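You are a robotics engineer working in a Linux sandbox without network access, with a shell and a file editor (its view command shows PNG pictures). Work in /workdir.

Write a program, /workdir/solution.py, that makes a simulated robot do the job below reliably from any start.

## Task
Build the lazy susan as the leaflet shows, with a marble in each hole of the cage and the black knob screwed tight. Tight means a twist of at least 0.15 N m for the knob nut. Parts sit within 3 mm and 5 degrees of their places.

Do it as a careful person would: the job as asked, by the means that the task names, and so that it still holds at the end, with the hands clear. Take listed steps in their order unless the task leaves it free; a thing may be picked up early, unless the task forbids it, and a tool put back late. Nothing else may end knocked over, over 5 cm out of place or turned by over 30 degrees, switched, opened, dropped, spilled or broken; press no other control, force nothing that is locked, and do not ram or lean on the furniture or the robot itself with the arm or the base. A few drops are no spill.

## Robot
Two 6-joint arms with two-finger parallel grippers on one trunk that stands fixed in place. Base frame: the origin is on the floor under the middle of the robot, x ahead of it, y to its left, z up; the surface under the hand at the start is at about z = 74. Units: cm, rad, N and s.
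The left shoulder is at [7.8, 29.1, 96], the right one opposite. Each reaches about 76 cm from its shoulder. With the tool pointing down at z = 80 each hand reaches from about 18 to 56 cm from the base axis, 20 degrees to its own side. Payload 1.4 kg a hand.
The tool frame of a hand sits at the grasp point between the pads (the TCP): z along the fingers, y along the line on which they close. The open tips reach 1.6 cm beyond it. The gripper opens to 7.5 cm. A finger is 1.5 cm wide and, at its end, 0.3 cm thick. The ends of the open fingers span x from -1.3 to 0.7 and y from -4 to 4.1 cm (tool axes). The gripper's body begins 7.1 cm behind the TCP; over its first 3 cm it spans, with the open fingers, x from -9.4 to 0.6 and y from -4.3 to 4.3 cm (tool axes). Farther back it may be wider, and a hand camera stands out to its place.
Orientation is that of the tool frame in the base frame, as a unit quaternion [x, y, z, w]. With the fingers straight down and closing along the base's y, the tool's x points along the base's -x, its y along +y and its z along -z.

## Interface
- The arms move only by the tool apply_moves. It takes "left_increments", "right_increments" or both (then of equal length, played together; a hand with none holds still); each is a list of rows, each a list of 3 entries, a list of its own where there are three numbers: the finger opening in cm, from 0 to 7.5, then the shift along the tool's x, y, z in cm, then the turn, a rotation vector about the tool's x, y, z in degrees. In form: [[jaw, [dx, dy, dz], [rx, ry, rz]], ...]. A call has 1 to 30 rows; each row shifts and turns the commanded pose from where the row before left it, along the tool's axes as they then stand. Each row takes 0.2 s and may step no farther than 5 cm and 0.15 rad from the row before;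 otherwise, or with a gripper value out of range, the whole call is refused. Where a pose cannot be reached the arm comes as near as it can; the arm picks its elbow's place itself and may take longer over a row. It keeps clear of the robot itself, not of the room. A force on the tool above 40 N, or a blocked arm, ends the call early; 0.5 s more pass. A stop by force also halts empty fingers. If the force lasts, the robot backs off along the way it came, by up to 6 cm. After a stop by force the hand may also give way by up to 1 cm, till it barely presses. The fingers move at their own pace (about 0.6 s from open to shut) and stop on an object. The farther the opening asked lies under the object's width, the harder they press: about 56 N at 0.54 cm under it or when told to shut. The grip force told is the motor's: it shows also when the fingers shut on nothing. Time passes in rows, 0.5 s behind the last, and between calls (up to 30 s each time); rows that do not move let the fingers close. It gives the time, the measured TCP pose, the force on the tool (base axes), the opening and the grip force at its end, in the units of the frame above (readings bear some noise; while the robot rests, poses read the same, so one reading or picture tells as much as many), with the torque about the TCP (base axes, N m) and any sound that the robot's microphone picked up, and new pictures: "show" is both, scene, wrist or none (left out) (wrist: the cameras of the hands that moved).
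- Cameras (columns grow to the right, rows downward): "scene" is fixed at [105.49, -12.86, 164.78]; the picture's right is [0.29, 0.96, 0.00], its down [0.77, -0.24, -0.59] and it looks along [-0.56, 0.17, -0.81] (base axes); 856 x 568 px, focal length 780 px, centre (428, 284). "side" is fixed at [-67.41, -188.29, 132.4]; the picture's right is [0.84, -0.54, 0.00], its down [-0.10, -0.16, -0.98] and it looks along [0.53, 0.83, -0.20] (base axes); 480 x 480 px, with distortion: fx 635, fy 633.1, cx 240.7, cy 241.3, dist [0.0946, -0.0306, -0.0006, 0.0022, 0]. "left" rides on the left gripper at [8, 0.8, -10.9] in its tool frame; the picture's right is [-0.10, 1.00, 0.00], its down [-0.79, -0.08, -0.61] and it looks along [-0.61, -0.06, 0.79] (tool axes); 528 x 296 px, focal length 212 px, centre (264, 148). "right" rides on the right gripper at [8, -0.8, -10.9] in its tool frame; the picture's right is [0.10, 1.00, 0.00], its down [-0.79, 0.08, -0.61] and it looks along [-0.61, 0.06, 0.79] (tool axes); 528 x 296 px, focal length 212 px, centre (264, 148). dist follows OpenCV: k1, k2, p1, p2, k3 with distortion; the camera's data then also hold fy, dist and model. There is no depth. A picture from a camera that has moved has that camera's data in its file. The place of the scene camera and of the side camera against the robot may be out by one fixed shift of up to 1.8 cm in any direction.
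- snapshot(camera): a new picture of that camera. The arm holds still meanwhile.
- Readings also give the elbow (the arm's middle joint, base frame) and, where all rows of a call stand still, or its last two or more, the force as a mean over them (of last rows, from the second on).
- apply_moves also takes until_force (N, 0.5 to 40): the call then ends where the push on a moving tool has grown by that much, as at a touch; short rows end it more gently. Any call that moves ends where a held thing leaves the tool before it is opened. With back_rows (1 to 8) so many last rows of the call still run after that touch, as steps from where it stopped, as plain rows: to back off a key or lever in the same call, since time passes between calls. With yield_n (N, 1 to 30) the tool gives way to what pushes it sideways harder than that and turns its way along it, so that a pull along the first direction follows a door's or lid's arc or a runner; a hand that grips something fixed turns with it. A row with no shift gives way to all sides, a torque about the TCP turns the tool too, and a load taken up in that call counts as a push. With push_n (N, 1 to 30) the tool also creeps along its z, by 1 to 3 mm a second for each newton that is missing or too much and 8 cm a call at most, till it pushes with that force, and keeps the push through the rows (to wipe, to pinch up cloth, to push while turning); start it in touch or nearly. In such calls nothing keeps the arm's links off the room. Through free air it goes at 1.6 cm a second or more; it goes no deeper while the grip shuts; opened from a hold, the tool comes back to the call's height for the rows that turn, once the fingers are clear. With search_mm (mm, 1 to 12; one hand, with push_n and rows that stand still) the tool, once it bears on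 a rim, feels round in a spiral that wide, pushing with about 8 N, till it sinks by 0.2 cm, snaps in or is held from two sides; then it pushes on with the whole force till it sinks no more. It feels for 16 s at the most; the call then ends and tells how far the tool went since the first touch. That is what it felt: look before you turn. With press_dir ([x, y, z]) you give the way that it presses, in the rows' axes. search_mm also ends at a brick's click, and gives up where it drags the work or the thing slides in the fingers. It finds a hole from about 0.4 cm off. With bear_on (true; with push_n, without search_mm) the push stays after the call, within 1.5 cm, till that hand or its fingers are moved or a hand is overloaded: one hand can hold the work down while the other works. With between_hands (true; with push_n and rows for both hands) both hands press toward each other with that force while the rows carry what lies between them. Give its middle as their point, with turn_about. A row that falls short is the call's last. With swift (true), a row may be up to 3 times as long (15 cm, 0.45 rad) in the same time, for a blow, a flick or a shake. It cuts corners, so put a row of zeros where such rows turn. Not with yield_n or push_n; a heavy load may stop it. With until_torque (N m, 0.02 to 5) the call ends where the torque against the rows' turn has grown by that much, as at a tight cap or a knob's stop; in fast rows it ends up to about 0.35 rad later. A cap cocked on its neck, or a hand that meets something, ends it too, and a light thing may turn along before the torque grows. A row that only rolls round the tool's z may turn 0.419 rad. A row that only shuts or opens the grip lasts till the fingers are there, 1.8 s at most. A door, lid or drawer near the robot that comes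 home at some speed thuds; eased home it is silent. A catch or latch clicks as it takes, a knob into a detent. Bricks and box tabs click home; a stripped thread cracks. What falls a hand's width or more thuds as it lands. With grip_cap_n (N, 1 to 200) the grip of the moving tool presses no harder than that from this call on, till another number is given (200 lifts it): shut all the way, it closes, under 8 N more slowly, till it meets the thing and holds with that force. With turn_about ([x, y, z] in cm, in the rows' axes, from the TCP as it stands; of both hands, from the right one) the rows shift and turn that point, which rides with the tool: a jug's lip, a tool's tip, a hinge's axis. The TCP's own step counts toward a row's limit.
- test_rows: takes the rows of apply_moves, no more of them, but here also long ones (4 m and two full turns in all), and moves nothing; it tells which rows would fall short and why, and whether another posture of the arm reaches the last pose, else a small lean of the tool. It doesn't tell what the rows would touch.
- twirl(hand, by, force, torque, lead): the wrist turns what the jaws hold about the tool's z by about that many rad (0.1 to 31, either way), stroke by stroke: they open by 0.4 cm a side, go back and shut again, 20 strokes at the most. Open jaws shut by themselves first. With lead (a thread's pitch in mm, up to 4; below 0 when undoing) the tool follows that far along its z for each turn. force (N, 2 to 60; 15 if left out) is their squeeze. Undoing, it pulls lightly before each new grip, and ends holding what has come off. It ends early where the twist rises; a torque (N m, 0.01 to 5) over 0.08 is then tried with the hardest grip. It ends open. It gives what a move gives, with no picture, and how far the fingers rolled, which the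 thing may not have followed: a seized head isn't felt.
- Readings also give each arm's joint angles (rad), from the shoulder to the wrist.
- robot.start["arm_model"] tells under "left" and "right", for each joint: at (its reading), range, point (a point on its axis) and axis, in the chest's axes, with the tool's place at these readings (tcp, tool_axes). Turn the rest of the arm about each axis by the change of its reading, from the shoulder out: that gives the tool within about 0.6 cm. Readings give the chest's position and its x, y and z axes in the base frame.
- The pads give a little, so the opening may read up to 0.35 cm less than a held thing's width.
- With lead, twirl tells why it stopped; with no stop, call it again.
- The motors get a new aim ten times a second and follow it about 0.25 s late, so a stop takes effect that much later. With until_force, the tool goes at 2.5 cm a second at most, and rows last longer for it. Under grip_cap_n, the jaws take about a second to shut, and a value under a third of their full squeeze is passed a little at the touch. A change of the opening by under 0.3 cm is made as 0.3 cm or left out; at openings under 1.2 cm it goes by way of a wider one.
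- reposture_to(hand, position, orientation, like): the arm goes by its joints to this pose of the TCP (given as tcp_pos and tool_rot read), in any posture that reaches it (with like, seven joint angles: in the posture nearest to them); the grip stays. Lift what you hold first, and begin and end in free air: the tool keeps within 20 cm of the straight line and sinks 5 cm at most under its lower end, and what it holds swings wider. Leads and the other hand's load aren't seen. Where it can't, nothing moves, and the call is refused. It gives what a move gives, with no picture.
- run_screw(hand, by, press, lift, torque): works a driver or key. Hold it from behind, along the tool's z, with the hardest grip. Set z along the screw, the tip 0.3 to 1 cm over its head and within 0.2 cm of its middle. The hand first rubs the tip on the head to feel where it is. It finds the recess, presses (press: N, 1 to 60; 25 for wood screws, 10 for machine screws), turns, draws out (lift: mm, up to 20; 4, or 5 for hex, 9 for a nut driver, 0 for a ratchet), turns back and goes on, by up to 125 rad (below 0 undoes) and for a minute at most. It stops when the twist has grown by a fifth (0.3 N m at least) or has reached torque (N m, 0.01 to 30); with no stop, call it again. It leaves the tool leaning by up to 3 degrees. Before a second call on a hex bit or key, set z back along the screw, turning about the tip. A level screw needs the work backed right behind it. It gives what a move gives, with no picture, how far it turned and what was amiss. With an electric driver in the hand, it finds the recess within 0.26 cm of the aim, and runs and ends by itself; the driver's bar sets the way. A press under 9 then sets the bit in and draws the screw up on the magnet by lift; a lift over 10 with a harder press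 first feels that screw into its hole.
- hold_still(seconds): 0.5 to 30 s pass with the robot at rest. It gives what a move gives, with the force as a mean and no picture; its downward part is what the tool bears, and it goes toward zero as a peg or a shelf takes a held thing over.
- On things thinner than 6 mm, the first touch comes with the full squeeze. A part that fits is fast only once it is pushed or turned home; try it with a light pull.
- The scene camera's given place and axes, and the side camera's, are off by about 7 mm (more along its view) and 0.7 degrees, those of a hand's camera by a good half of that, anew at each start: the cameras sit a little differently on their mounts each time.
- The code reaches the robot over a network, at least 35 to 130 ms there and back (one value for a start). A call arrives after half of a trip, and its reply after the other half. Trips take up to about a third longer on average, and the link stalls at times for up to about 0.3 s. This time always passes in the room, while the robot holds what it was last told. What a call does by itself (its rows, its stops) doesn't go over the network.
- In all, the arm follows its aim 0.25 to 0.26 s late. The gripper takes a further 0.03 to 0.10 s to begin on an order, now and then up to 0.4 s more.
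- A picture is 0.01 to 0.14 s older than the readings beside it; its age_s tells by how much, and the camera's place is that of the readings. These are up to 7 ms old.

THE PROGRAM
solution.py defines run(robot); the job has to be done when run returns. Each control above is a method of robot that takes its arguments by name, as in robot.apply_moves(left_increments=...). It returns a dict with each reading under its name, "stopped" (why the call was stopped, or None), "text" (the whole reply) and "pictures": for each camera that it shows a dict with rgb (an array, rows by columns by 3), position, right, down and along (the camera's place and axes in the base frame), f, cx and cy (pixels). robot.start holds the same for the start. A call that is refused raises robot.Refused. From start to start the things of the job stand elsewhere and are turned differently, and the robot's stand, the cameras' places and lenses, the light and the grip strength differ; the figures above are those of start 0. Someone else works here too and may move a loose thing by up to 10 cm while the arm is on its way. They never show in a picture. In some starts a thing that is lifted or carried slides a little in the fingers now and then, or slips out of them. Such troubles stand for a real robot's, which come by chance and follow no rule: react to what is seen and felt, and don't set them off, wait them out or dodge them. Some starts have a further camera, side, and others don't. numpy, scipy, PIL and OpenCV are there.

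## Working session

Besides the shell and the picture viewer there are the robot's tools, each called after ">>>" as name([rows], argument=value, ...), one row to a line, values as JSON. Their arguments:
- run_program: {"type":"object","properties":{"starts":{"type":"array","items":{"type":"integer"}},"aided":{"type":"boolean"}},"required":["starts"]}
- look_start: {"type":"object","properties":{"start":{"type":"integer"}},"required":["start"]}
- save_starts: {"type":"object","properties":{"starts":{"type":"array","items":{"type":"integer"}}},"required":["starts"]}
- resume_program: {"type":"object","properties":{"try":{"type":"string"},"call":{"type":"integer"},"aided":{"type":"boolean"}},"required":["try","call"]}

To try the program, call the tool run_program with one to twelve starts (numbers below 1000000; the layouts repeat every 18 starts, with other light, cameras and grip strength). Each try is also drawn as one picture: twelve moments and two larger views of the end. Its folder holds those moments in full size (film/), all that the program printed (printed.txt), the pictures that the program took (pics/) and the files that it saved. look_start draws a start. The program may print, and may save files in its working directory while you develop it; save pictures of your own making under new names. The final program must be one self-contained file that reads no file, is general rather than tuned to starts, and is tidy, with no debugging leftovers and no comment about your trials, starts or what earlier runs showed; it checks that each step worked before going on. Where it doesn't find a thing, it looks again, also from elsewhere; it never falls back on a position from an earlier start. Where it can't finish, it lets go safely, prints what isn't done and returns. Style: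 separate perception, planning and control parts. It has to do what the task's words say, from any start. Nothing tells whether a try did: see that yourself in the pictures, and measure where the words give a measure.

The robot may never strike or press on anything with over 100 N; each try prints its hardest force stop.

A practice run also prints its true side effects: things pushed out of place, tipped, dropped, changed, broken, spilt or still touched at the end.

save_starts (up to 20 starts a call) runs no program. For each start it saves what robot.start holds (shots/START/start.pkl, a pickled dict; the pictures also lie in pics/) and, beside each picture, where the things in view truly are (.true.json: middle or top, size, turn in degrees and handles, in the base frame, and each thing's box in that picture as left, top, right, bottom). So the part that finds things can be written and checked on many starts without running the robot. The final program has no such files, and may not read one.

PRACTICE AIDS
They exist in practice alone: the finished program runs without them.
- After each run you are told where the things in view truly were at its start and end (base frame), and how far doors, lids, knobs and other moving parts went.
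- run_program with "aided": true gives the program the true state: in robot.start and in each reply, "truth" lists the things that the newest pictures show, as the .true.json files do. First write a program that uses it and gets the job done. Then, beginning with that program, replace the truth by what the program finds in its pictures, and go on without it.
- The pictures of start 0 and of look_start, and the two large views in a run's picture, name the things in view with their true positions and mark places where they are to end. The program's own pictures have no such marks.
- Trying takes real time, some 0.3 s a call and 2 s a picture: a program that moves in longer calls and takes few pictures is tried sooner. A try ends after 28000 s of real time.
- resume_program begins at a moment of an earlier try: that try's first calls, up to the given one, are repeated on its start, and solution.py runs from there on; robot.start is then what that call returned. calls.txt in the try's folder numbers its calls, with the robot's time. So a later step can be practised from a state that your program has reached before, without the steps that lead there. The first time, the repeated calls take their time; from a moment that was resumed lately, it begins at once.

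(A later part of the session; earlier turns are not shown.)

```bash
cd /workdir && wc -l src/*.py && cat src/a_geometry.py src/b_parts.py src/c_arm.py
```

```text
  108 src/a_geometry.py
  180 src/b_parts.py
  140 src/c_arm.py
  284 src/d_perception.py
  164 src/e_planning.py
  149 src/f_control.py
  541 src/g_job.py
 1566 total
"""Builds the lazy susan: base, bush, cage, six marbles, top, washer, knob nut.

Lengths are in cm and angles in rad. A pose is a 4 x 4 matrix in the base frame.
The sections are: geometry, part models, arm model, perception, planning, control, the job.
"""
from collections import namedtuple

import cv2
import numpy as np
from scipy.spatial.transform import Rotation

# ---------------------------------------------------------------- geometry

DEG = np.pi / 180
ALONG_X, ALONG_Y, UP = np.eye(3)


def unit(v):
    return v / np.maximum(np.linalg.norm(v, axis=-1, keepdims=True), 1e-9)


def rotation(vector):
    return cv2.Rodrigues(np.asarray(vector, float))[0]


def rotation_vector(matrix):
    return Rotation.from_matrix(matrix).as_rotvec()


def make_pose(place=(0, 0, 0), axes=None):
    pose = np.eye(4)
    pose[:3, 3] = place
    if axes is not None:
        pose[:3, :3] = axes
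    return pose


def upright(place, yaw=0.0):
    return make_pose(place, rotation(yaw * UP))


def inverse(pose):
    return make_pose(-pose[:3, :3].T @ pose[:3, 3], pose[:3, :3].T)


def apply(pose, points):
    return np.asarray(points, float) @ pose[:3, :3].T + pose[:3, 3]


def moved(pose, shift, turn=(0, 0, 0)):
    """The pose shifted, and turned about its own origin, along the base's axes."""
    return make_pose(pose[:3, 3] + shift, rotation(turn) @ pose[:3, :3])


def raised(pose, height):
    return moved(pose, height * UP)


def difference(a, b):
    """The shift and turn that take pose b to pose a."""
    return np.r_[a[:3, 3] - b[:3, 3], rotation_vector(a[:3, :3] @ b[:3, :3].T)]


def lever(offset):
    """Maps a small shift and turn about a point to the same motion about a point `offset` away."""
    matrix = np.eye(6)
    matrix[:3, 3:] = np.cross(np.eye(3), offset).T
    return matrix


def spread(across, up, lean, spin):
    """Covariance of a pose from its standard deviations."""
    return np.diag(np.square([across, across, up, lean, lean, spin]))


def turned_covariance(covariance, axes):
    both = np.kron(np.eye(2), axes)
    return both @ covariance @ both.T


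def lean_of(pose):
    """The angle between a pose's z axis and the vertical."""
    return np.arccos(np.clip(pose[2, 2], -1, 1))


def levelled(pose):
    """The pose turned the shortest way so that its z axis is vertical."""
    return moved(pose, 0, unit(np.cross(pose[:3, 2], UP)) * lean_of(pose))


def tool_axes(yaw, tilt, roll=0.0):
    """Fingers that point down and `tilt` forward along the heading `yaw`; with no roll they close level."""
    return rotation(yaw * UP) @ rotation([0, -tilt, 0]) @ rotation(roll * UP) @ np.diag([-1.0, 1.0, -1.0])


def heading(vector):
    return np.arctan2(vector[1], vector[0])


def yaw_of(tool):
    return np.arctan2(-tool[0, 1], tool[1, 1])


def apart(a, b):
    """Level distance between two points."""
    return np.hypot(a[0] - b[0], a[1] - b[1])


# ---------------------------------------------------------------- part models

TABLE_Z = 74.0

# How the colour changes across an edge, outward from the part's axis (weights of log R, G, B).
ANY = (0.0, 0.0, 0.0)
BRIGHTER, DARKER = (0.4, 0.4, 0.2), (-0.4, -0.4, -0.2)
BLUER, REDDER = (-0.8, 0.0, 0.8), (0.8, 0.0, -0.8)
WHITER, WOODIER = (-0.5, 0.1, 0.8), (0.5, -0.1, -0.8)
WARMER = (0.9, 0.2, -0.3)

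Solid = namedtuple("Solid", "inner outer low high")
# A ring's `near` tone holds on the half toward the eye; None stands for an edge too faint to use.
Ring = namedtuple("Ring", "radius z near far at", defaults=[(0, 0)])
Wall = namedtuple("Wall", "radius low high tone")
Ball = namedtuple("Ball", "radius z tone at", defaults=[(0, 0)])
# The colour on a circle about the axis, as ranges of what View.colours measures.
Paint = namedtuple("Paint", "radius z blueness yellowness brightness", defaults=[(-9, 9)] * 3)
Outline = namedtuple("Outline", "points tangents outward tones groups")


def subset(outline, keep):
    return Outline(*(field[keep] for field in outline))


def hidden(points, eye, solids):
    """Which points the solids, all about the z axis, hide from the eye."""
    covered, ray = np.zeros(len(points), bool), eye - points
    climb = np.where(abs(ray[:, 2]) < 1e-6, 1e-6, ray[:, 2])
    nearest = -(points * ray)[:, :2].sum(1) / np.maximum((ray[:, :2] ** 2).sum(1), 1e-9)
    for solid in solids:
        ends = np.array([solid.low + 0.03 - points[:, 2], solid.high - 0.03 - points[:, 2]]) / climb
        enter, leave = np.maximum(ends.min(0), 0), np.minimum(ends.max(0), 1)
        along = np.array([enter, leave, np.clip(nearest, enter, np.maximum(enter, leave))])
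        radii = np.linalg.norm(points[:, :2] + along[..., None] * ray[:, :2], axis=-1)
        covered |= (leave > enter) & (radii[2] < solid.outer - 0.03) & (radii.max(0) > solid.inner + 0.03)
    return covered


def circle(first, second, radius, spacing):
    """Unit vectors outward from and along a circle, about `spacing` apart."""
    count = int(np.clip(2 * np.pi * radius / spacing, 10, 120))
    angles = (np.arange(count)[:, None] + 0.5) * 2 * np.pi / count
    return np.cos(angles) * first + np.sin(angles) * second, np.cos(angles) * second - np.sin(angles) * first


def trace(feature, eye, spacing):
    """Points, tangents, outward directions and tones of one feature as seen from the eye."""
    if isinstance(feature, Wall):
        toward, distance = unit(eye * [1, 1, 0]), max(np.hypot(*eye[:2]), 1.01 * feature.radius)
        ahead = feature.radius / distance
        length = (feature.high - feature.low) * distance / np.linalg.norm(eye)
        count = int(np.clip(length / spacing, 2, 30))
        sides = np.repeat([[-1.0], [1.0]], count, 0)
        outward = ahead * toward + sides * np.sqrt(1 - ahead ** 2) * np.cross(UP, toward)
        heights = np.tile(np.linspace(feature.low, feature.high, count + 2)[1:-1], 2)
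        points = feature.radius * outward + heights[:, None] * UP
        return points, np.tile(UP, (2 * count, 1)), outward, np.tile(feature.tone, (2 * count, 1))
    centre = np.r_[feature.at, feature.z]
    toward = unit(eye - centre)
    side = unit(np.cross(UP, toward + 1e-6))
    if isinstance(feature, Ball):
        outward, tangents = circle(side, np.cross(toward, side), feature.radius, spacing)
        ahead = feature.radius / np.linalg.norm(eye - centre)
        points = centre + feature.radius * (ahead * toward + np.sqrt(1 - ahead ** 2) * outward)
        return points, tangents, outward, np.tile(feature.tone, (len(points), 1))
    outward, tangents = circle(side, np.cross(UP, side), feature.radius, spacing)
    points = centre + feature.radius * outward
    near = (outward * (eye - points)).sum(1) > 0
    keep = np.where(near, feature.near is not None, feature.far is not None)
    tones = np.where(near[:, None], feature.near or ANY, feature.far or ANY)
    return points[keep], tangents[keep], outward[keep], tones[keep]


class Shape:
    """A body of revolution about its z axis, with the origin under its foot; `facets` is how far it is from round."""

    def __init__(self, name, solids, features, paint=None, silhouette=False, facets=0.0):
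        self.name, self.solids, self.features = name, solids, features
        self.paint, self.silhouette, self.facets = paint, silhouette, facets
        self.radius = max(solid.outer for solid in solids)
        self.height = max(solid.high for solid in solids)

    def outline(self, eye, spacing):
        """The edges that can be seen from the eye, in the shape's own frame."""
        traces = [trace(feature, eye, spacing) for feature in self.features]
        groups = np.repeat(np.arange(len(traces)), [len(t[0]) for t in traces])
        outline = Outline(*(np.concatenate(field) for field in zip(*traces)), groups)
        covered = hidden(outline.points, eye, self.solids)
        if self.silhouette:
            covered |= hidden(outline.points, 2 * outline.points - eye, self.solids)
        return subset(outline, ~covered)

    def centred(self):
        """The shape with only those features that don't depend on its turn about the axis."""
        features = [feature for feature in self.features if not any(getattr(feature, "at", ()))]
        return Shape(self.name, self.solids, features, self.paint, self.silhouette, self.facets)


def lifted(items, rise):
    """Solids or features, set higher by `rise`."""
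    return [item._replace(**{key: getattr(item, key) + rise for key in ("z", "low", "high") if key in item._fields})
            for item in items]


HOLES = [(6.2 * np.cos(k * np.pi / 3), 6.2 * np.sin(k * np.pi / 3)) for k in range(6)]
BOLT_TIP = 9.6

BASE = Shape("base", [Solid(0, 9.5, 0, 2.0), Solid(0, 0.4, 2.0, BOLT_TIP)],
             [Ring(5.0, 2.0, WHITER, WHITER), Ring(7.4, 2.0, WOODIER, WOODIER), Ring(9.5, 2.0, None, ANY),
              Ring(9.5, 0, BRIGHTER, None)], Paint(6.2, 2.0, (-0.9, 0.6)))
BUSH = Shape("bush", [Solid(0.45, 1.0, 0, 5.5)],
             [Ring(0.45, 5.5, BRIGHTER, BRIGHTER), Ring(1.0, 5.5, WOODIER, WOODIER), Wall(1.0, 0, 5.5, ANY),
              Ring(1.0, 0, ANY, None)], Paint(0.72, 5.5, (-1.3, 0.6), brightness=(-1.5, 9)))
CAGE = Shape("cage", [Solid(1.04, 8.1, 0, 0.71), Solid(1.04, 1.9, 0.71, 2.0)],
             [Ring(8.11, 0.71, DARKER, WOODIER), Ring(1.04, 2.0, BRIGHTER, BRIGHTER)]
             + [Ring(1.17, 0.71, BRIGHTER, BRIGHTER, hole) for hole in HOLES], Paint(4.2, 0.71, (-0.7, 0.6)))
MARBLE = Shape("marble", [Solid(0, 0.7, 0.4, 1.8), Solid(0, 1.0, 0.8, 1.4)], [Ball(1.05, 1.1, REDDER)],
               Paint(0.55, 1.1, (0.3, 9)))
TOP = Shape("top", [Solid(1.05, 11.1, 0, 1.2), Solid(10.7, 11.1, 1.2, 2.3), Solid(1.05, 2.19, 1.2, 2.97)],
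            [Ring(11.15, 2.1, DARKER, None), Ring(11.36, 2.07, None, ANY), Ring(10.74, 2.3, None, BRIGHTER),
             Ring(10.43, 1.22, None, DARKER), Ring(2.2, 2.97, DARKER, None), Ring(2.2, 1.3, BRIGHTER, None),
             Ring(1.05, 3.2, BRIGHTER, BRIGHTER)], Paint(6.2, 1.2, (-2.8, -0.7)))
WASHER = Shape("washer", [Solid(0.45, 1.6, 0, 0.9)],
               [Ring(1.585, 0.9, None, ANY), Ring(1.585, 0, BLUER, None), Ring(0.45, 0.9, BRIGHTER, BRIGHTER)],
               Paint(1.05, 0.9, yellowness=(0.7, 9)))
KNOB = Shape("knob", [Solid(0, 1.14, 0, 2.0), Solid(0, 1.73, 2.0, 3.69), Solid(0, 1.4, 3.69, 4.1)],
             [Ring(1.4, 4.1, None, ANY), Ring(1.73, 3.69, None, WARMER), Wall(1.73, 2.0, 3.69, WARMER),
              Ring(1.73, 2.0, WARMER, None), Wall(1.14, 0, 2.0, WARMER), Ring(1.14, 0, WARMER, None)],
             Paint(0.9, 2.3, (-1.1, 0.6), brightness=(-9, 0.2)), silhouette=True, facets=0.04)

# How high each part's foot lies over the table when it sits in its place.
SEATS = {BUSH: 2.0, CAGE: 2.08, MARBLE: 2.0, TOP: 4.2, WASHER: 7.45, KNOB: 8.35}


def assembly(parts, filled=()):
    """The base with these parts on it and marbles in these holes, with the edges that then show."""
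    solids = BASE.solids + [solid for part in parts for solid in lifted(part.solids, SEATS[part])]
    if TOP in parts:
        features = lifted(TOP.features[:-1], SEATS[TOP])
        features += lifted(WASHER.features[:2], SEATS[WASHER]) if WASHER in parts else []
    elif CAGE in parts:
        empty = [feature for feature in CAGE.features[2:] if feature.at not in filled]
        marbles = [MARBLE.features[0]._replace(at=hole) for hole in filled]
        features = BASE.features[2:] + lifted(CAGE.features[:1] + empty, SEATS[CAGE]) + lifted(marbles, SEATS[MARBLE])
    else:
        features = BASE.features
    return Shape("assembly", solids, features)


# A finger's corners in the tool frame, with y counted outward from its pad.
FINGER = np.array([[-4.61, 0, -4.43], [-1.18, 0, 0.7], [-0.27, 0, 1.52], [0.46, 0, 1.58], [0.65, 0.24, 1.44],
                   [0.66, 0.5, -0.04], [0.69, 0.72, -1.35], [0.71, 1.83, -4.03], [0.7, 3.6, -6.0],
                   [-4.6, 3.6, -7.0], [-4.6, 0, -7.0], [0.7, 0, -7.0]])


class Fingers:
    """The outline of a hand's own two fingers in its camera, in the tool frame."""

    # Two corners, the direction away from the finger, and how many points lie between.
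    EDGES = [(0, 1, (-1, 0, 0.6), 14), (1, 2, (-1, 0, 0.8), 3), (3, 4, (0, 0, 1), 3), (4, 5, (0, 1, 0), 8),
             (5, 6, (0, 1, 0), 8), (6, 7, (0, 1, 0), 10)]
    radius, height, facets, silhouette = 0, 0, 0, False

    def __init__(self, opening):
        self.corners = [(FINGER + [0, opening / 2, 0]) * [1, side, 1] for side in (-1, 1)]

    def outline(self, eye, spacing):
        rows = [(corners[a] + (k + 0.5) / count * (corners[b] - corners[a]), unit(corners[b] - corners[a]),
                 np.multiply(away, [1, side, 1]), BRIGHTER, 0)
                for side, corners in zip((-1, 1), self.corners)
                for a, b, away, count in self.EDGES for k in range(count)]
        return Outline(*(np.array(field) for field in zip(*rows)))

    def hulls(self):
        """Sets of corners whose convex hulls cover the fingers, and one for the rack behind them."""
        fingers = [corners[piece] for corners in self.corners for piece in (np.r_[0:8], np.r_[0, 7:12])]
        return fingers, np.array([[x, y, -6.5] for x in (-9.4, 0.6) for y in (-4.8, 4.8)])


# ---------------------------------------------------------------- arm model

JOINTS = [0, 1, 3, 4, 5, 6]
# A level thing on the table as a hand's camera saw it. Sightings with one `landmark` share its place.
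Sighting = namedtuple("Sighting", "joints reading in_camera covariance landmark")


class ArmModel:
    """One arm's kinematics as its motors tell them, and the learnt errors of those readings."""

    # Joint offsets, give under the arm's weight, camera shift and turn, the foot's shift and turn.
    ERROR_SIGMA = np.r_[np.array([0.5, 1, 1, 3, 3, 3]) * DEG, np.array([0.15, 0.2, 0.5, 1]) * DEG,
                        [0.1] * 3, [0.3 * DEG] * 3, 0.2, 0.2, 0.4, 0.4 * DEG, 0.7 * DEG, 0.2 * DEG]
    LINK_MASSES = np.array([1.4, 1.0, 0.5, 0.9])

    def __init__(self, start, side, mount):
        model = start["arm_model"][side]
        chest = make_pose(start["chest position"], np.array(start["chest axes"]).T)
        self.home = np.array(model["at"])[JOINTS]
        self.limits = np.array(model["range"])[JOINTS]
        self.points = apply(chest, np.array(model["point"])[JOINTS])
        self.axes = unit(np.array(model["axis"])[JOINTS] @ chest[:3, :3].T)
        axes = Rotation.from_matrix(np.array(model["tool_axes"]).T).as_matrix()
        self.tool = chest @ make_pose(model["tcp"], axes)
        self.foot = self.points[0]
        self.errors = np.zeros(len(self.ERROR_SIGMA))
        self.covariance = np.diag(self.ERROR_SIGMA ** 2)
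        self.mount = mount
        self.sightings = []
        self.origin = np.zeros(3)

    def chain(self, joints):
        """The tool's pose, and each joint's axis and a point on it."""
        turn, shift, axes, points = np.eye(3), np.zeros(3), [], []
        for axis, point, angle in zip(self.axes, self.points, joints - self.home):
            axes.append(turn @ axis)
            points.append(turn @ point + shift)
            turn = turn @ rotation(axis * angle)
            shift = points[-1] - turn @ point
        return make_pose(shift, turn) @ self.tool, np.array(axes), np.array(points)

    @staticmethod
    def jacobian(place, axes, points):
        return np.r_[np.cross(axes, place - points).T, axes.T]

    def solve(self, pose, guess=None):
        """Joint angles for a pose as read, or None where it is out of reach."""
        if guess is None:
            guess = self.home.copy()
            guess[1:] = 0.4, 1.5, 1.0, 1.57, 0
            swing = heading(pose[:3, 3] - self.foot) - heading(self.points[3] - self.foot)
            guess[0] += swing * self.axes[0, 2]
        joints, weight = guess.copy(), np.array([1, 1, 1, 20, 20, 20])
        for _ in range(30):
            tool, axes, points = self.chain(joints)
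            miss = weight * difference(pose, tool)
            if np.linalg.norm(miss) < 2e-3:
                return joints
            slope = weight[:, None] * self.jacobian(tool[:3, 3], axes, points)
            step = np.linalg.solve(slope.T @ slope + 0.05 * np.eye(6), slope.T @ miss)
            joints = np.clip(joints + step / max(1, 2 * abs(step).max()), *self.limits.T)
        return None

    def weight_moments(self, joints):
        """Roughly the moments (N m) that the arm's weight puts on its joints."""
        tool, axes, points = self.chain(joints)
        centres = [points[1:3].mean(0), points[2:4].mean(0), points[4], points[5] + 4 * tool[:3, 2]]
        moments = np.zeros(6)
        for joint, first in zip((1, 2, 3, 4), (0, 1, 2, 3)):
            arm = self.LINK_MASSES[first:] @ (centres[first:] - points[joint])
            moments[joint] = axes[joint] @ np.cross(arm, -0.098 * UP)
        return moments

    def correct(self, joints, tool):
        """The camera's true pose for a tool pose as read, and its derivatives by the errors."""
        e, moments = self.errors, self.weight_moments(joints)
        bent, axes, points = self.chain(joints + e[:6] + np.r_[0, e[6:10], 0] * moments)
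        foot = moved(make_pose(self.foot), e[16:19] + self.origin, e[19:22]) @ make_pose(-self.foot)
        flange = foot @ bent @ inverse(self.chain(joints)[0]) @ tool
        camera = flange @ moved(self.mount, e[10:13], e[13:16])
        by_joint = self.jacobian(camera[:3, 3], axes, points)
        slope = np.c_[by_joint, (by_joint * moments)[:, 1:5], np.kron(np.eye(2), flange[:3, :3]),
                      lever(camera[:3, 3] - self.foot)]
        return camera, slope

    def true_tool(self, joints, tool):
        return self.correct(joints, tool)[0] @ inverse(self.mount)

    def as_read(self, pose, guess=None):
        """The reading and the joint angles at which the fingers truly have this pose."""
        tool, joints = pose, guess
        if joints is None:
            joints = self.solve(moved(pose, 6 * unit(self.foot - pose[:3, 3])))
        for _ in range(3):
            if joints is None:
                break
            read = self.chain(joints)[0]
            tool = read @ inverse(self.true_tool(joints, read)) @ pose
            joints = self.solve(tool, joints)
        return tool, joints

    def reaches(self, pose, margin=2.0):
        """Whether the arm gets to this pose with a margin to stretch farther and to turn every joint."""
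        joints = self.as_read(moved(pose, margin * self.outward(pose[:3, 3])))[1]
        return joints is not None and (abs(joints[:, None] - self.limits) > 0.05).all()

    def outward(self, point):
        return unit((point - self.foot) * [1, 1, 0])

    def bearing(self, point):
        return heading(point - self.foot)

    def learn(self, sighting):
        """Fits the errors so that all sightings so far show their landmarks level, on the table and in one place."""
        self.sightings.append(sighting)
        landmarks = sorted({s.landmark for s in self.sightings})
        count = len(self.errors)
        known = np.diag(np.r_[self.ERROR_SIGMA ** -2, np.full(2 * len(landmarks), 1e-8)])
        for _ in range(3):
            equations = [self.equations(s, np.equal(landmarks, s.landmark)) for s in self.sightings]
            slopes, misses = (np.array(field) for field in zip(*equations))
            pull, trust = -known[:, :count] @ self.errors, np.ones(len(misses))
            for _ in range(4):
                normal = known + np.einsum("k,kia,kib->ab", trust, slopes, slopes)
                step = np.linalg.solve(normal, pull + np.einsum("k,kia,ki->a", trust, slopes, misses))
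                trust = 1 / (1 + ((misses - slopes @ step) ** 2).sum(1) / 15)
            self.errors = self.errors + step[:count]
        self.covariance = np.linalg.inv(normal)[:count, :count]

    def equations(self, sighting, landmark):
        """A sighting's five whitened equations in the errors and the landmarks' places."""
        camera, slope = self.correct(sighting.joints, sighting.reading)
        seen = camera @ sighting.in_camera
        outward = lever(seen[:3, 3] - camera[:3, 3])
        noise = (sighting.covariance + outward @ spread(0.08, 0.08, 0.15 * DEG, 0.15 * DEG) @ outward.T)[:5, :5]
        whiten = np.linalg.inv(np.linalg.cholesky(noise))
        miss = np.r_[TABLE_Z * UP - seen[:3, 3], np.cross(seen[:3, 2], UP)[:2]]
        return whiten @ np.c_[(outward @ slope)[:5], -np.kron(landmark, np.eye(5, 2))], whiten @ miss
```

```bash
cd /workdir && cat src/f_control.py
```

```text
# ---------------------------------------------------------------- control

TOUCH_N = 10.0


class Mishap(Exception):
    """A step went wrong in a way that another attempt may mend."""


class Hand:
    """Moves one arm to true poses, works its fingers and takes its pictures."""

    def __init__(self, robot, side):
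        self.robot, self.side, self.reply = robot, side, robot.start
        picture = robot.start["pictures"][side]
        axes = Rotation.from_matrix(np.array([picture["right"], picture["down"], picture["along"]]).T).as_matrix()
        self.given_mount = inverse(self.reading) @ make_pose(picture["position"], axes)
        self.model = ArmModel(robot.start, side, self.given_mount)
        self.mounts = []
        self.aim, self.opening = self.reading, min(self.read("grip_width"), 7.5)
        self.load = self.taken_at = None

    def read(self, name):
        return self.reply[f"{self.side}_{name}"]

    @property
    def reading(self):
        return make_pose(self.read("tcp_pos"), Rotation.from_quat(self.read("tool_rot")).as_matrix())

    @property
    def joints(self):
        return np.array(self.read("joint angles"))[JOINTS]

    @property
    def pose(self):
        return self.model.true_tool(self.joints, self.reading)

    @property
    def push(self):
        """How hard the tool presses down."""
        return self.reply.get(f"{self.side}_mean force", self.read("ft_force"))[2]

    def send(self, aims=(), still=1, step=3.0, **options):
        """Commands these poses, then some still rows; returns why the arm stopped early, if it did."""
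        rows = []
        for aim in aims:
            change = difference(aim, self.aim)
            count = int(max(np.linalg.norm(change[:3]) / step, np.linalg.norm(change[3:]) / 0.145)) + 1
            for _ in range(count):
                shift, turn = (change / count).reshape(2, 3)
                axes = self.aim[:3, :3]
                rows.append([self.opening, (shift @ axes).tolist(), (turn @ axes / DEG).tolist()])
                self.aim = moved(self.aim, shift, turn)
        rows += [[self.opening, [0, 0, 0], [0, 0, 0]]] * still
        for first in range(0, len(rows), 30):
            self.reply = self.robot.apply_moves(**{f"{self.side}_increments": rows[first:first + 30]}, **options)
            if self.reply["stopped"]:
                self.aim = self.reading
                break
        if self.load and self.read("grip_width") < 0.6 * GRIPS[self.load.shape].width:
            name, self.load = self.load.shape.name, None
            raise Mishap(f"the {name} slipped out of the fingers")
        return self.reply["stopped"]

    def follow(self, poses, **options):
        """Goes through true poses, keeping the lead that the command has over the arm."""
        aims, joints = [], self.joints
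        for pose in poses:
            reading, joints = self.model.as_read(pose, joints)
            if joints is None:
                raise Mishap(f"a pose is out of the {self.side} arm's reach")
            aims.append(moved(self.aim, *difference(reading, self.reading).reshape(2, 3)))
        return self.send(aims, **options)

    def move(self, goal, **options):
        stop = self.follow(glide(self.pose, goal), **options)
        if stop:
            raise Mishap(f"the {self.side} arm stopped: {stop}")

    def travel(self, goal, height=CRUISE_Z):
        """Goes to a pose over everything that is lower than the height."""
        stop = self.follow(route(self.model, self.pose, goal, self.read("grip_width"), self.load, height), step=3.2)
        if stop:
            raise Mishap(f"the {self.side} arm stopped: {stop}")

    def nudge(self, shift, turn=(0, 0, 0), **options):
        return self.send([moved(self.aim, shift, turn)], **options)

    def settle(self, goal, tolerance=0.1):
        """Works off what the soft joints leave between the tool and a goal close by."""
        for _ in range(5):
            miss = difference(goal, self.pose)
            if np.linalg.norm(miss[:3]) < tolerance and np.linalg.norm(miss[3:]) < 0.8 * DEG or self.push > TOUCH_N:
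                break
            self.nudge(miss[:3], miss[3:], step=1.0)

    def advance(self, goal, direction=-UP, step=0.5, force=TOUCH_N):
        """Steps along a line to the goal, or till the tool presses with this force; returns the way left."""
        for _ in range(40):
            miss = difference(goal, self.pose)
            left = miss[:3] @ direction
            if left < 0.05 or self.push > force or self.reply["stopped"]:
                break
            across = 0.7 * (miss[:3] - left * direction)
            self.nudge(across + min(step, left + 0.03) * direction, 0.5 * miss[3:], step=0.4)
        return left

    def ease(self):
        """Takes the push off the tool without lifting it."""
        for _ in range(5):
            if self.push < 5:
                break
            self.nudge(min((self.push - 2) / 40, 0.5) * UP)

    def feel_for_hole(self):
        """Feels round in a spiral with what the fingers hold till it sinks."""
        self.send(push_n=8, search_mm=6, press_dir=(-UP @ self.pose[:3, :3]).tolist())
        self.aim = self.reading
        self.send()

    def open(self, opening):
        self.load = None
        if opening != self.opening:
            self.opening = opening
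            self.send(still=3)

    def shut(self, force):
        """Closes the fingers; returns how wide they stay."""
        self.opening = 0.0
        self.send(still=3, grip_cap_n=force)
        return self.read("grip_width")

    def look(self, learn_mount=False):
        """A view from where the hand is; open fingers in it can tell where the camera sits against them."""
        self.send(show="wrist")
        picture, opening = self.reply["pictures"][self.side], self.read("grip_width")
        mount = measure_mount(picture, opening, self.given_mount) if learn_mount else None
        if mount is not None:
            self.mounts.append(difference(mount, self.given_mount))
            self.model.mount = moved(self.given_mount, *np.median(self.mounts, 0).reshape(2, 3))
        camera, slope = self.model.correct(self.joints, self.reading)
        doubt = slope @ self.model.covariance @ slope.T + spread(0.1, 0.1, 0.2 * DEG, 0.2 * DEG)
        return View(picture, camera, doubt, self.pose, opening)

    def carried(self):
        """What the fingers hold, in the base frame."""
        return [self.load._replace(pose=self.pose @ self.load.pose)] if self.load else []
```

```bash
cd /workdir && cat src/g_job.py
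```

```text
# ---------------------------------------------------------------- the job

# How high over the table each part's foot meets the post that it fits closely.
ENTRIES = {BUSH: BOLT_TIP, CAGE: 7.5, TOP: 7.5, WASHER: BOLT_TIP, KNOB: BOLT_TIP}
THREAD_START, THREAD_PITCH = 9.15, 0.125
STROKE_FROM, STROKE_TO = 36 * DEG, -72 * DEG
ATTEMPTS = 5


class Unfinished(Exception):
    """The job can't be carried on."""


class Job:
    """Knows what lies where and what is built so far, and takes the leaflet's steps in turn."""

    def __init__(self, robot):
        self.hands = [Hand(robot, side) for side in ("right", "left")]
        self.loose, self.parts, self.filled, self.failed_yaws = [], [], [], []
        self.stack = self.watched = None
        self.busy, self.knob_on = self.hands[0], False
        self.centre = np.mean([hand.model.foot for hand in self.hands], 0) * [1, 1, 0] + [34, 0, TABLE_Z]
        self.landmarks = 0

    def steps(self):
        return [("setting the base within reach", self.place_base),
                ("the bush on the bolt", lambda: self.add(BUSH)),
                ("the cage on the bush", lambda: self.add(CAGE)),
                ("a marble in each hole", self.fill_cage),
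                ("the top on the marbles", lambda: self.add(TOP)),
                ("the washer on the bolt", lambda: self.add(WASHER)),
                ("the knob screwed tight", self.fasten_knob)]

    # Hands

    def other(self, hand):
        return self.hands[hand is self.hands[0]]

    def nearest(self, thing):
        return min(self.hands, key=lambda hand: apart(hand.model.foot, thing.pose[:3, 3]))

    def rest(self, hand):
        goal = rest_pose(hand.model, self.stack.pose[:3, 3] if self.stack else self.centre)
        if np.linalg.norm(difference(goal, hand.pose)[:3]) > 4:
            hand.travel(goal)

    def work_with(self, hand):
        self.rest(self.other(hand))
        return hand

    def let_go(self):
        """Puts back what a hand still holds and draws the hands up."""
        for hand in self.hands:
            try:
                if hand.load:
                    self.put_back(hand)
            except Mishap as further:
                print(f"Also: {further}.")
            if hand.opening == 0:
                hand.open(6.5)
            rise = CRUISE_Z - lowest(hand.pose, hand.opening)
            if rise > 1:
                hand.nudge(2 * UP, step=1.0)
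                hand.nudge((rise - 2) * UP)

    def withdraw(self):
        self.let_go()
        for hand in self.hands:
            try:
                self.rest(hand)
            except Mishap as mishap:
                print(f"Also: {mishap}.")

    def put_back(self, hand):
        thing, grasp = hand.load, hand.taken_at
        hand.travel(raised(grasp, 2.5))
        hand.advance(raised(grasp, -0.3))
        self.release(hand)
        self.loose.append(at_rest(thing._replace(pose=grasp @ thing.pose), 0.5))

    # Finding things

    def is_loose(self, thing):
        """Whether a sighting is of something within reach that isn't seated in the stack."""
        place = thing.pose[:3, 3]
        if apart(self.nearest(thing).model.foot, place) > FARTHEST:
            return False
        if not self.stack:
            return True
        if apart(place, self.stack.pose[:3, 3]) < BASE.radius and place[2] < TABLE_Z + 1.3:
            return False
        seats = [apply(self.stack.pose, [*hole, 0]) for hole in [(0, 0), *self.filled]]
        return min(apart(place, seat) for seat in seats) > 1.8

    def note(self, thing):
        twins = [other for other in self.loose if other.shape is thing.shape
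                 and apart(other.pose[:3, 3], thing.pose[:3, 3]) < 1.6 * thing.shape.radius]
        if all(thing.support > twin.support for twin in twins):
            self.forget(twins)
            self.loose.append(at_rest(thing, 0.5))

    def forget(self, things):
        self.loose = [thing for thing in self.loose if not any(thing is other for other in things)]

    def survey(self, hand, views, shapes):
        """Looks over the table, and over what is built on the base, for things of these shapes."""
        self.work_with(hand).open(7.5)
        for pose in survey_poses(hand.model, views):
            hand.travel(pose)
            view, blockers = hand.look(), [self.stack] if self.stack else []
            for shape in shapes:
                place = view.eye * [1, 1, 0] + 18 * hand.model.outward(view.eye) + (TABLE_Z + 0.5) * UP
                found = scan(view, shape, place, 42, blockers=blockers)
                if self.parts and shape.radius < 2:
                    deck = SEATS[TOP] + 1.2 if TOP in self.parts else 2.4
                    found += scan(view, shape, apply(self.stack.pose, deck * UP), 9)
                for thing in filter(self.is_loose, found):
                    self.note(thing)

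    def candidates(self, shape):
        """Yields the places where such a part may lie, the likeliest first, and looks round for more."""
        searches = [(hand, views) for views in SURVEY_ROUNDS for hand in (self.busy, self.other(self.busy))]
        for search in [None, *searches]:
            if search:
                self.survey(*search, [shape])
            least = 0.0 if search is searches[-1] else 0.7
            while likely := [thing for thing in self.loose if thing.shape is shape and thing.support > least]:
                best = max(likely, key=lambda thing: thing.support)
                self.forget([best])
                yield best

    def obstacles(self):
        return [thing for thing in self.loose if thing.support > 0.7] + ([self.stack] if self.stack else [])

    def see_stack(self, hand, view, stack, reach=12.0):
        """The stack as a view shows it, standing on the table about where it was; None if it doesn't show."""
        pose = upright(np.r_[stack.pose[:2, 3], TABLE_Z], heading(stack.pose[:3, 0]))
        guess = Thing(assembly(self.parts, self.filled), pose, spread(0.3, 0.05, 0.2 * DEG, 10 * DEG))
        return find_again(view, guess, reach, hand.carried() + self.other(hand).carried())

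    def search_stack(self, hand):
        for looker in (hand, self.other(hand)):
            self.rest(looker)
        for looker in (self.other(hand), hand):
            found = self.see_stack(looker, looker.look(), self.stack, 24.0)
            if found:
                self.stack = found
                return
        raise Mishap("the stack isn't to be seen")

    def go_over_stack(self, hand, pose_over):
        """Brings a hand to its pose over the stack, wherever that now stands; returns its view from there."""
        for _ in range(4):
            hand.travel(pose_over(), CRUISE_Z - 1)
            view, before = hand.look(), self.stack
            found = self.see_stack(hand, view, before)
            if not found:
                self.search_stack(hand)
                continue
            self.stack = found
            if apart(found.pose[:3, 3], before.pose[:3, 3]) < 2:
                return view
        raise Mishap("the stack isn't where it was seen")

    def calibrate(self, hand, base):
        """Learns an arm's errors from views of the base; returns the base as that arm then sees it."""
        self.work_with(hand).open(7.5)
        seen, self.landmarks = 0, self.landmarks + 1
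        for viewing in CALIBRATION_VIEWS:
            pose = viewpoint(hand.model, apply(base.pose, 2 * UP), *viewing)
            if pose is None:
                continue
            hand.travel(pose)
            view = hand.look(learn_mount=True)
            found = find_again(view, base._replace(covariance=spread(0.7 if seen else 2, 0.05, 0.1 * DEG, DEG)))
            if not found:
                continue
            self.landmarks += seen > 1 and apart(found.pose[:3, 3], base.pose[:3, 3]) > 2.5
            in_camera = inverse(view.camera) @ found.pose
            hand.model.learn(Sighting(hand.joints, hand.reading, in_camera, found.covariance, self.landmarks))
            place = apply(hand.pose @ hand.model.mount, in_camera[:3, 3])
            base, seen = at_rest(found._replace(pose=upright(np.r_[place[:2], TABLE_Z]))), seen + 1
        if seen < 4:
            raise Mishap("the base didn't show in enough views")
        return base

    # Picking up and putting down

    def inspect(self, thing):
        """Looks at a candidate from near by; returns the hand, the thing and its grasp, or None if it isn't there."""
        for _ in range(3):
            hand = self.nearest(thing)
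            grasp = plan_grasp(hand.model, thing, self.obstacles())
            if grasp is None:
                return None
            self.work_with(hand).open(GRIPS[thing.shape].opening)
            hand.travel(backed(grasp, 9.5))
            view, before = hand.look(), thing
            thing = find_again(view, before, wanted=self.is_loose)
            if not thing:
                return None
            self.forget([other for other in self.loose if apart(other.pose[:3, 3], thing.pose[:3, 3]) < 1.5])
            thing = at_rest(thing)
            if apart(thing.pose[:3, 3], before.pose[:3, 3]) < 2.5:
                grasp = plan_grasp(hand.model, thing, self.obstacles(), view, self.failed_yaws)
                return None if grasp is None else (hand, thing, grasp)
        return None

    def grasp(self, hand, thing, grasp, blockers=()):
        """Closes the fingers on a thing that has just been seen from near by."""
        grip, name = GRIPS[thing.shape], thing.shape.name
        if abs(yaw_of(grasp) - yaw_of(hand.pose)) > 10 * DEG:
            hand.move(backed(grasp, 7))
        hand.move(backed(grasp, 3.3), step=1.5)
        seen = recognise(hand.look(), thing, blockers)
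        if not seen:
            self.loose.append(thing)
            raise Mishap(f"the {name} is no longer where it was")
        thing = at_rest(seen)
        grasp = gripping(thing, grasp[:3, :3])
        hand.settle(backed(grasp, 2.8), 0.25)
        if hand.advance(grasp, grasp[:3, 2], 0.8) > 0.4:
            self.failed_yaws.append(yaw_of(grasp))
            self.loose.append(thing)
            raise Mishap(f"the fingers met something beside the {name}")
        hand.ease()
        if abs(hand.shut(grip.force) - grip.width) > 0.35:
            self.loose.append(thing)
            raise Mishap(f"the fingers didn't close on the {name}")
        held = inverse(hand.pose) @ thing.pose
        held[1, 3] -= apply(held, grip.height * UP)[1]
        hand.load, hand.taken_at, self.failed_yaws, self.busy = thing._replace(pose=held), hand.pose, [], hand

    def fetch(self, shape, prepare=None):
        """Finds such a part and lifts it; returns the hand that holds it."""
        for thing in self.candidates(shape):
            if prepare:
                prepare(thing)
            found = self.inspect(thing)
            if found:
                hand = found[0]
                self.grasp(*found)
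                hand.move(raised(hand.pose, 2.5), step=0.6)
                return hand
        raise Unfinished(f"no {shape.name} is to be found within reach")

    def release(self, hand, opening=None):
        hand.ease()
        hand.open(opening or GRIPS[hand.load.shape].opening)
        hand.move(raised(hand.pose, 2.5), step=1.0)

    def check_load(self, hand, view):
        load = measure_load(view, hand.load)
        if not load:
            raise Mishap(f"the {hand.load.shape.name} doesn't sit right in the fingers")
        hand.load = load

    # The steps

    def repeat(self, attempt, count=ATTEMPTS):
        """Makes attempts till one tells that its step is done."""
        for _ in range(count):
            try:
                if attempt():
                    return
            except Mishap as mishap:
                print(f"Trying again: {mishap}.")
                self.let_go()
        raise Unfinished(f"{count} attempts weren't enough")

    def place_base(self):
        for hand in self.hands:
            hand.open(7.5)
            self.rest(hand)
        self.repeat(self.move_base)
        self.repeat(self.learn_site)
        for hand in self.hands[::-1]:
            self.survey(hand, SURVEY_ROUNDS[0], list(SEATS))

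    def move_base(self):
        """Carries the base by its bolt to where both hands can work over it."""
        base = next(self.candidates(BASE), None)
        if not base:
            raise Unfinished("no base is to be found within reach")
        hand = self.nearest(base)
        if not hand.model.sightings:
            base = self.calibrate(hand, base)
        views = []
        for offset in SITE_VIEWS:
            hand.travel(viewpoint(hand.model, self.centre + offset, 0, 12, 0, 0, 35))
            views.append(hand.look())
        site = choose_site(views, base, [each.model.foot for each in self.hands])
        self.loose = [base]
        hand = self.fetch(BASE)
        goal = moved(hand.taken_at, site - (hand.taken_at @ hand.load.pose)[:3, 3])
        hand.travel(raised(goal, 2.5), TABLE_Z + 5.5)
        if hand.advance(raised(goal, -1.5), step=0.6, force=4) > 2.2:
            raise Mishap("the base came down on something")
        self.release(hand)
        self.stack, self.busy = Thing(BASE, upright(site), spread(1, 0.05, DEG, DEG)), hand
        return True

    def learn_site(self):
        """Calibrates both arms on the base where it now stands, and ties their frames together there."""
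        first = self.calibrate(self.busy, self.stack._replace(shape=BASE))
        self.stack = first
        second = self.calibrate(self.other(self.busy), first)
        shift = first.pose[:3, 3] - second.pose[:3, 3]
        if np.linalg.norm(shift) > 3.5:
            self.stack = second
            raise Mishap("the hands don't agree on where the base is")
        self.other(self.busy).model.origin += shift
        return True

    def over_bolt(self, hand, load, height):
        """The tool pose that holds a part over the bolt with its foot at this height over the table."""
        yaw = hand.model.bearing(self.stack.pose[:3, 3]) + (STROKE_FROM if load.shape is KNOB else 0)
        return carrying(load, self.stack.pose @ make_pose(height * UP), yaw)

    def preview(self, thing):
        """Measures the stack with an empty hand from where a wide part will hide it, and from the other hand."""
        hand = self.nearest(thing)
        grasp = plan_grasp(hand.model, thing)
        if grasp is not None:
            load = thing._replace(pose=inverse(grasp) @ thing.pose)
            self.work_with(hand).open(7.5)
            self.go_over_stack(hand, lambda: self.over_bolt(hand, load, BOLT_TIP + 1.8))
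            self.watched = self.see_stack(self.other(hand), self.other(hand).look(), self.stack)

    def line_up(self, hand):
        """Holds the part over the bolt, with both freshly measured."""
        def hover():
            return self.over_bolt(hand, hand.load, BOLT_TIP + 1.8)

        if hand.load.shape.radius < 2:
            view = self.go_over_stack(hand, hover)
        else:
            hand.travel(hover(), CRUISE_Z - 1)
            watcher, before = self.other(hand), self.watched or self.stack
            self.watched = self.see_stack(watcher, watcher.look(), before, 18.0) or before
            shift = (self.watched.pose - before.pose)[:3, 3] * [1, 1, 0]
            if np.linalg.norm(shift) > 0.25:
                self.stack = self.stack._replace(pose=moved(self.stack.pose, shift))
                hand.move(hover())
            view = hand.look()
        self.check_load(hand, view)

    def foot_height(self, hand):
        return (hand.pose @ hand.load.pose)[2, 3] - self.stack.pose[2, 3]

    def thread(self, hand):
        """Gets the held part's hole onto its post."""
        part = hand.load.shape
        entry, depth = ENTRIES[part], 0.3 if part is KNOB else 0.6
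        for _ in range(3):
            self.line_up(hand)
            hand.settle(self.over_bolt(hand, hand.load, BOLT_TIP + 1.2), 0.15)
            hand.advance(self.over_bolt(hand, hand.load, entry + 0.4))
            hand.settle(self.over_bolt(hand, hand.load, entry + 0.35), 0.07)
            hand.advance(self.over_bolt(hand, hand.load, entry - 0.9), step=0.25)
            if abs(self.foot_height(hand) - entry) < depth or self.foot_height(hand) > entry:
                hand.ease()
                hand.feel_for_hole()
            if self.foot_height(hand) < entry - depth:
                return
            hand.move(raised(hand.pose, BOLT_TIP + 1.5 - self.foot_height(hand)), step=0.6)
        raise Mishap(f"the {part.name} didn't go onto its post")

    def press_home(self, hand):
        part = hand.load.shape
        goal = raised(hand.pose, SEATS[part] - 0.3 - self.foot_height(hand))
        hand.advance(raised(goal, 0.8), force=32 if part is CAGE else 20)
        hand.advance(goal, step=0.3, force=32 if part is CAGE else TOUCH_N)
        place = (hand.pose @ hand.load.pose)
        self.stack = self.stack._replace(pose=upright(np.r_[place[:2, 3], TABLE_Z], heading(place[:3, 0])))
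        self.release(hand)

    def on_post(self, view, part):
        """The part as it shows on the stack's axis, seated or higher up; None if it isn't there."""
        post = self.stack._replace(shape=assembly([BUSH] if part in (CAGE, TOP) else []))
        guesses = [Thing(part, self.stack.pose @ make_pose(height * UP), spread(0.1, 0.35, 0.5 * DEG, 10 * DEG))
                   for height in np.arange(SEATS[part], BOLT_TIP + 0.5, 1.0)]
        found = [thing for thing in (recognise(view, guess, [post]) for guess in guesses) if thing]
        return max(found, key=lambda thing: thing.support, default=None)

    def overlook(self, hand):
        """A pose from which a hand sees the whole stack."""
        return viewpoint(hand.model, apply(self.stack.pose, 4 * UP), 0, 8, 0, 0, 25)

    def add(self, part):
        """Sets a part on the stack and sees that it sits in its place."""
        tried = False

        def attempt():
            nonlocal tried
            seen = None
            if tried:
                hand = self.work_with(self.busy)
                hand.open(GRIPS[part].opening)
                hand.travel(self.overlook(hand))
                seen = self.on_post(hand.look(), part)
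            if seen and seen.pose[2, 3] - TABLE_Z < SEATS[part] + 0.4:
                below = upright(np.r_[seen.pose[:2, 3], TABLE_Z], heading(seen.pose[:3, 0]))
                self.parts.append(part)
                self.stack = Thing(assembly(self.parts, self.filled), below, self.stack.covariance)
                return True
            tried = True
            if seen:
                post = self.stack._replace(shape=assembly([BUSH] if part in (CAGE, TOP) else []))
                self.grasp(hand, at_rest(seen), plan_grasp(hand.model, seen), [post])
            else:
                hand = self.fetch(part, self.preview if part.radius > 2 else None)
                self.thread(hand)
            self.press_home(hand)
            return False

        self.repeat(attempt, ATTEMPTS + 1)

    def fill_cage(self):
        self.repeat(self.add_marble, len(HOLES) + 2 * ATTEMPTS)

    def count_marbles(self, hand):
        hand.open(7.5)
        view = self.go_over_stack(hand, lambda: self.overlook(hand))
        self.filled = filled_holes(view, self.stack, self.filled)
        self.stack = self.stack._replace(shape=assembly(self.parts, self.filled))

    def add_marble(self):
        """Counts the marbles in the cage, and adds one if a hole is empty."""
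        self.count_marbles(self.work_with(self.busy))
        if len(self.filled) == len(HOLES):
            return True
        hand = self.fetch(MARBLE)
        hole = max((hole for hole in HOLES if hole not in self.filled),
                   key=lambda hole: apart(apply(self.stack.pose, [*hole, 0]), hand.model.foot))

        def marble_at(hole, height):
            return Thing(MARBLE, self.stack.pose @ make_pose([*hole, height]), None)

        def drop_pose():
            neighbours = [marble_at(other, SEATS[MARBLE]) for other in self.filled]
            pose = plan_grasp(hand.model, marble_at(hole, SEATS[CAGE] + 0.71), [self.stack, *neighbours])
            if pose is None:
                raise Mishap("a hole of the cage is out of reach")
            return pose

        self.check_load(hand, self.go_over_stack(hand, lambda: raised(drop_pose(), 8.5)))
        pose = drop_pose()
        miss = marble_at(hole, 0).pose[:3, 3] - apply(pose @ hand.load.pose, [0, 0, MARBLE.height / 2])
        pose = moved(pose, miss * [1, 1, 0])
        hand.move(raised(pose, 2.5), step=1.5)
        hand.settle(raised(pose, 2.2), 0.2)
        hand.advance(pose, step=0.8)
        hand.settle(pose, 0.15)
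        self.release(hand, 3.2)
        self.filled.append(hole)
        return False

    def fasten_knob(self):
        self.repeat(self.screw_knob)
        self.parts.append(KNOB)

    def screw_knob(self):
        """Sets the knob on the bolt unless it stands there, and turns it stroke by stroke till it is tight."""
        hand, knob = self.busy, None
        if self.knob_on:
            knob = self.on_post(self.go_over_stack(self.work_with(hand), lambda: self.overlook(hand)), KNOB)
        if knob:
            height = knob.pose[2, 3] - self.stack.pose[2, 3]
            hand.open(6.5)
            hand.travel(raised(self.knob_grip(hand, height, STROKE_TO), 4))
            hand.move(self.knob_grip(hand, height, STROKE_TO), step=1.0)
        else:
            hand, height = self.fetch(KNOB), THREAD_START
            self.thread(hand)
            self.knob_on = True
        twists = []
        for _ in range(36):
            if not hand.load:
                self.regrip_knob(hand, height)
            tight = self.stroke(hand, twists)
            hand.open(6.5)
            height = max(height + THREAD_PITCH * (STROKE_TO - STROKE_FROM) / (2 * np.pi), SEATS[KNOB])
            if tight:
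                hand.move(raised(hand.pose, 4), step=1.0)
                knob = self.on_post(self.go_over_stack(hand, lambda: self.overlook(hand)), KNOB)
                return knob is not None and knob.pose[2, 3] - self.stack.pose[2, 3] < SEATS[KNOB] + 0.4
        raise Mishap("the knob doesn't get tight")

    def knob_grip(self, hand, height, swing):
        knob = Thing(KNOB, levelled(self.stack.pose @ make_pose(height * UP)), None)
        return gripping(knob, tool_axes(hand.model.bearing(knob.pose[:3, 3]) + swing, 0))

    def regrip_knob(self, hand, height):
        """Turns the open hand back, a little too far so that the joints' play is taken up, and grips again."""
        hand.move(self.knob_grip(hand, height, STROKE_FROM + 20 * DEG))
        hand.move(self.knob_grip(hand, height, STROKE_FROM + 10 * DEG))
        view = hand.look()
        knob = Thing(KNOB, self.stack.pose @ make_pose(height * UP), spread(0.1, 0.3, 0.5 * DEG, DEG))
        knob = recognise(view, knob)
        stack = knob and recognise(view, at_rest(self.stack), [knob])
        if not stack or apart(stack.pose[:3, 3], knob.pose[:3, 3]) > 0.6:
            raise Mishap("the knob doesn't stand on the bolt")
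        self.stack = stack
        grasp = self.knob_grip(hand, height, STROKE_FROM)
        hand.move(grasp)
        hand.settle(grasp, 0.2)
        if abs(hand.shut(GRIPS[KNOB].force) - GRIPS[KNOB].width) > 0.35:
            raise Mishap("the fingers didn't close on the knob")

    def stroke(self, hand, twists):
        """Turns the gripped knob clockwise as far as a stroke goes; returns whether it got tight."""
        start, axis = hand.pose, make_pose(apply(self.stack.pose, BOLT_TIP * UP))
        if hand.load:
            axis, hand.load = make_pose((start @ hand.load.pose)[:3, 3]), None

        def turned(angle):
            return axis @ upright(THREAD_PITCH * angle / (2 * np.pi) * UP, angle) @ inverse(axis) @ start

        for part in np.split(np.arange(1, 19) / 18 * (STROKE_TO - STROKE_FROM), 3):
            stop = hand.follow([turned(angle) for angle in part], still=2, until_torque=0.3)
            twists.append(hand.read("torque")[2])
            if stop or twists[-1] > np.median(twists) + 0.25:
                for _ in range(8):
                    if hand.read("torque")[2] > np.median(twists) + 0.35:
                        return True
                    hand.follow([turned(yaw_of(hand.pose) - yaw_of(start) - 2 * DEG)], still=2)
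        return False


def run(robot):
    job = Job(robot)
    steps = job.steps()
    try:
        while steps:
            steps[0][1]()
            steps.pop(0)
        print("The lazy susan is built.")
    except (Unfinished, Mishap, robot.Refused) as reason:
        print(f"Stopped: {reason}. Not done: {', '.join(name for name, _ in steps)}.")
    job.withdraw()
```

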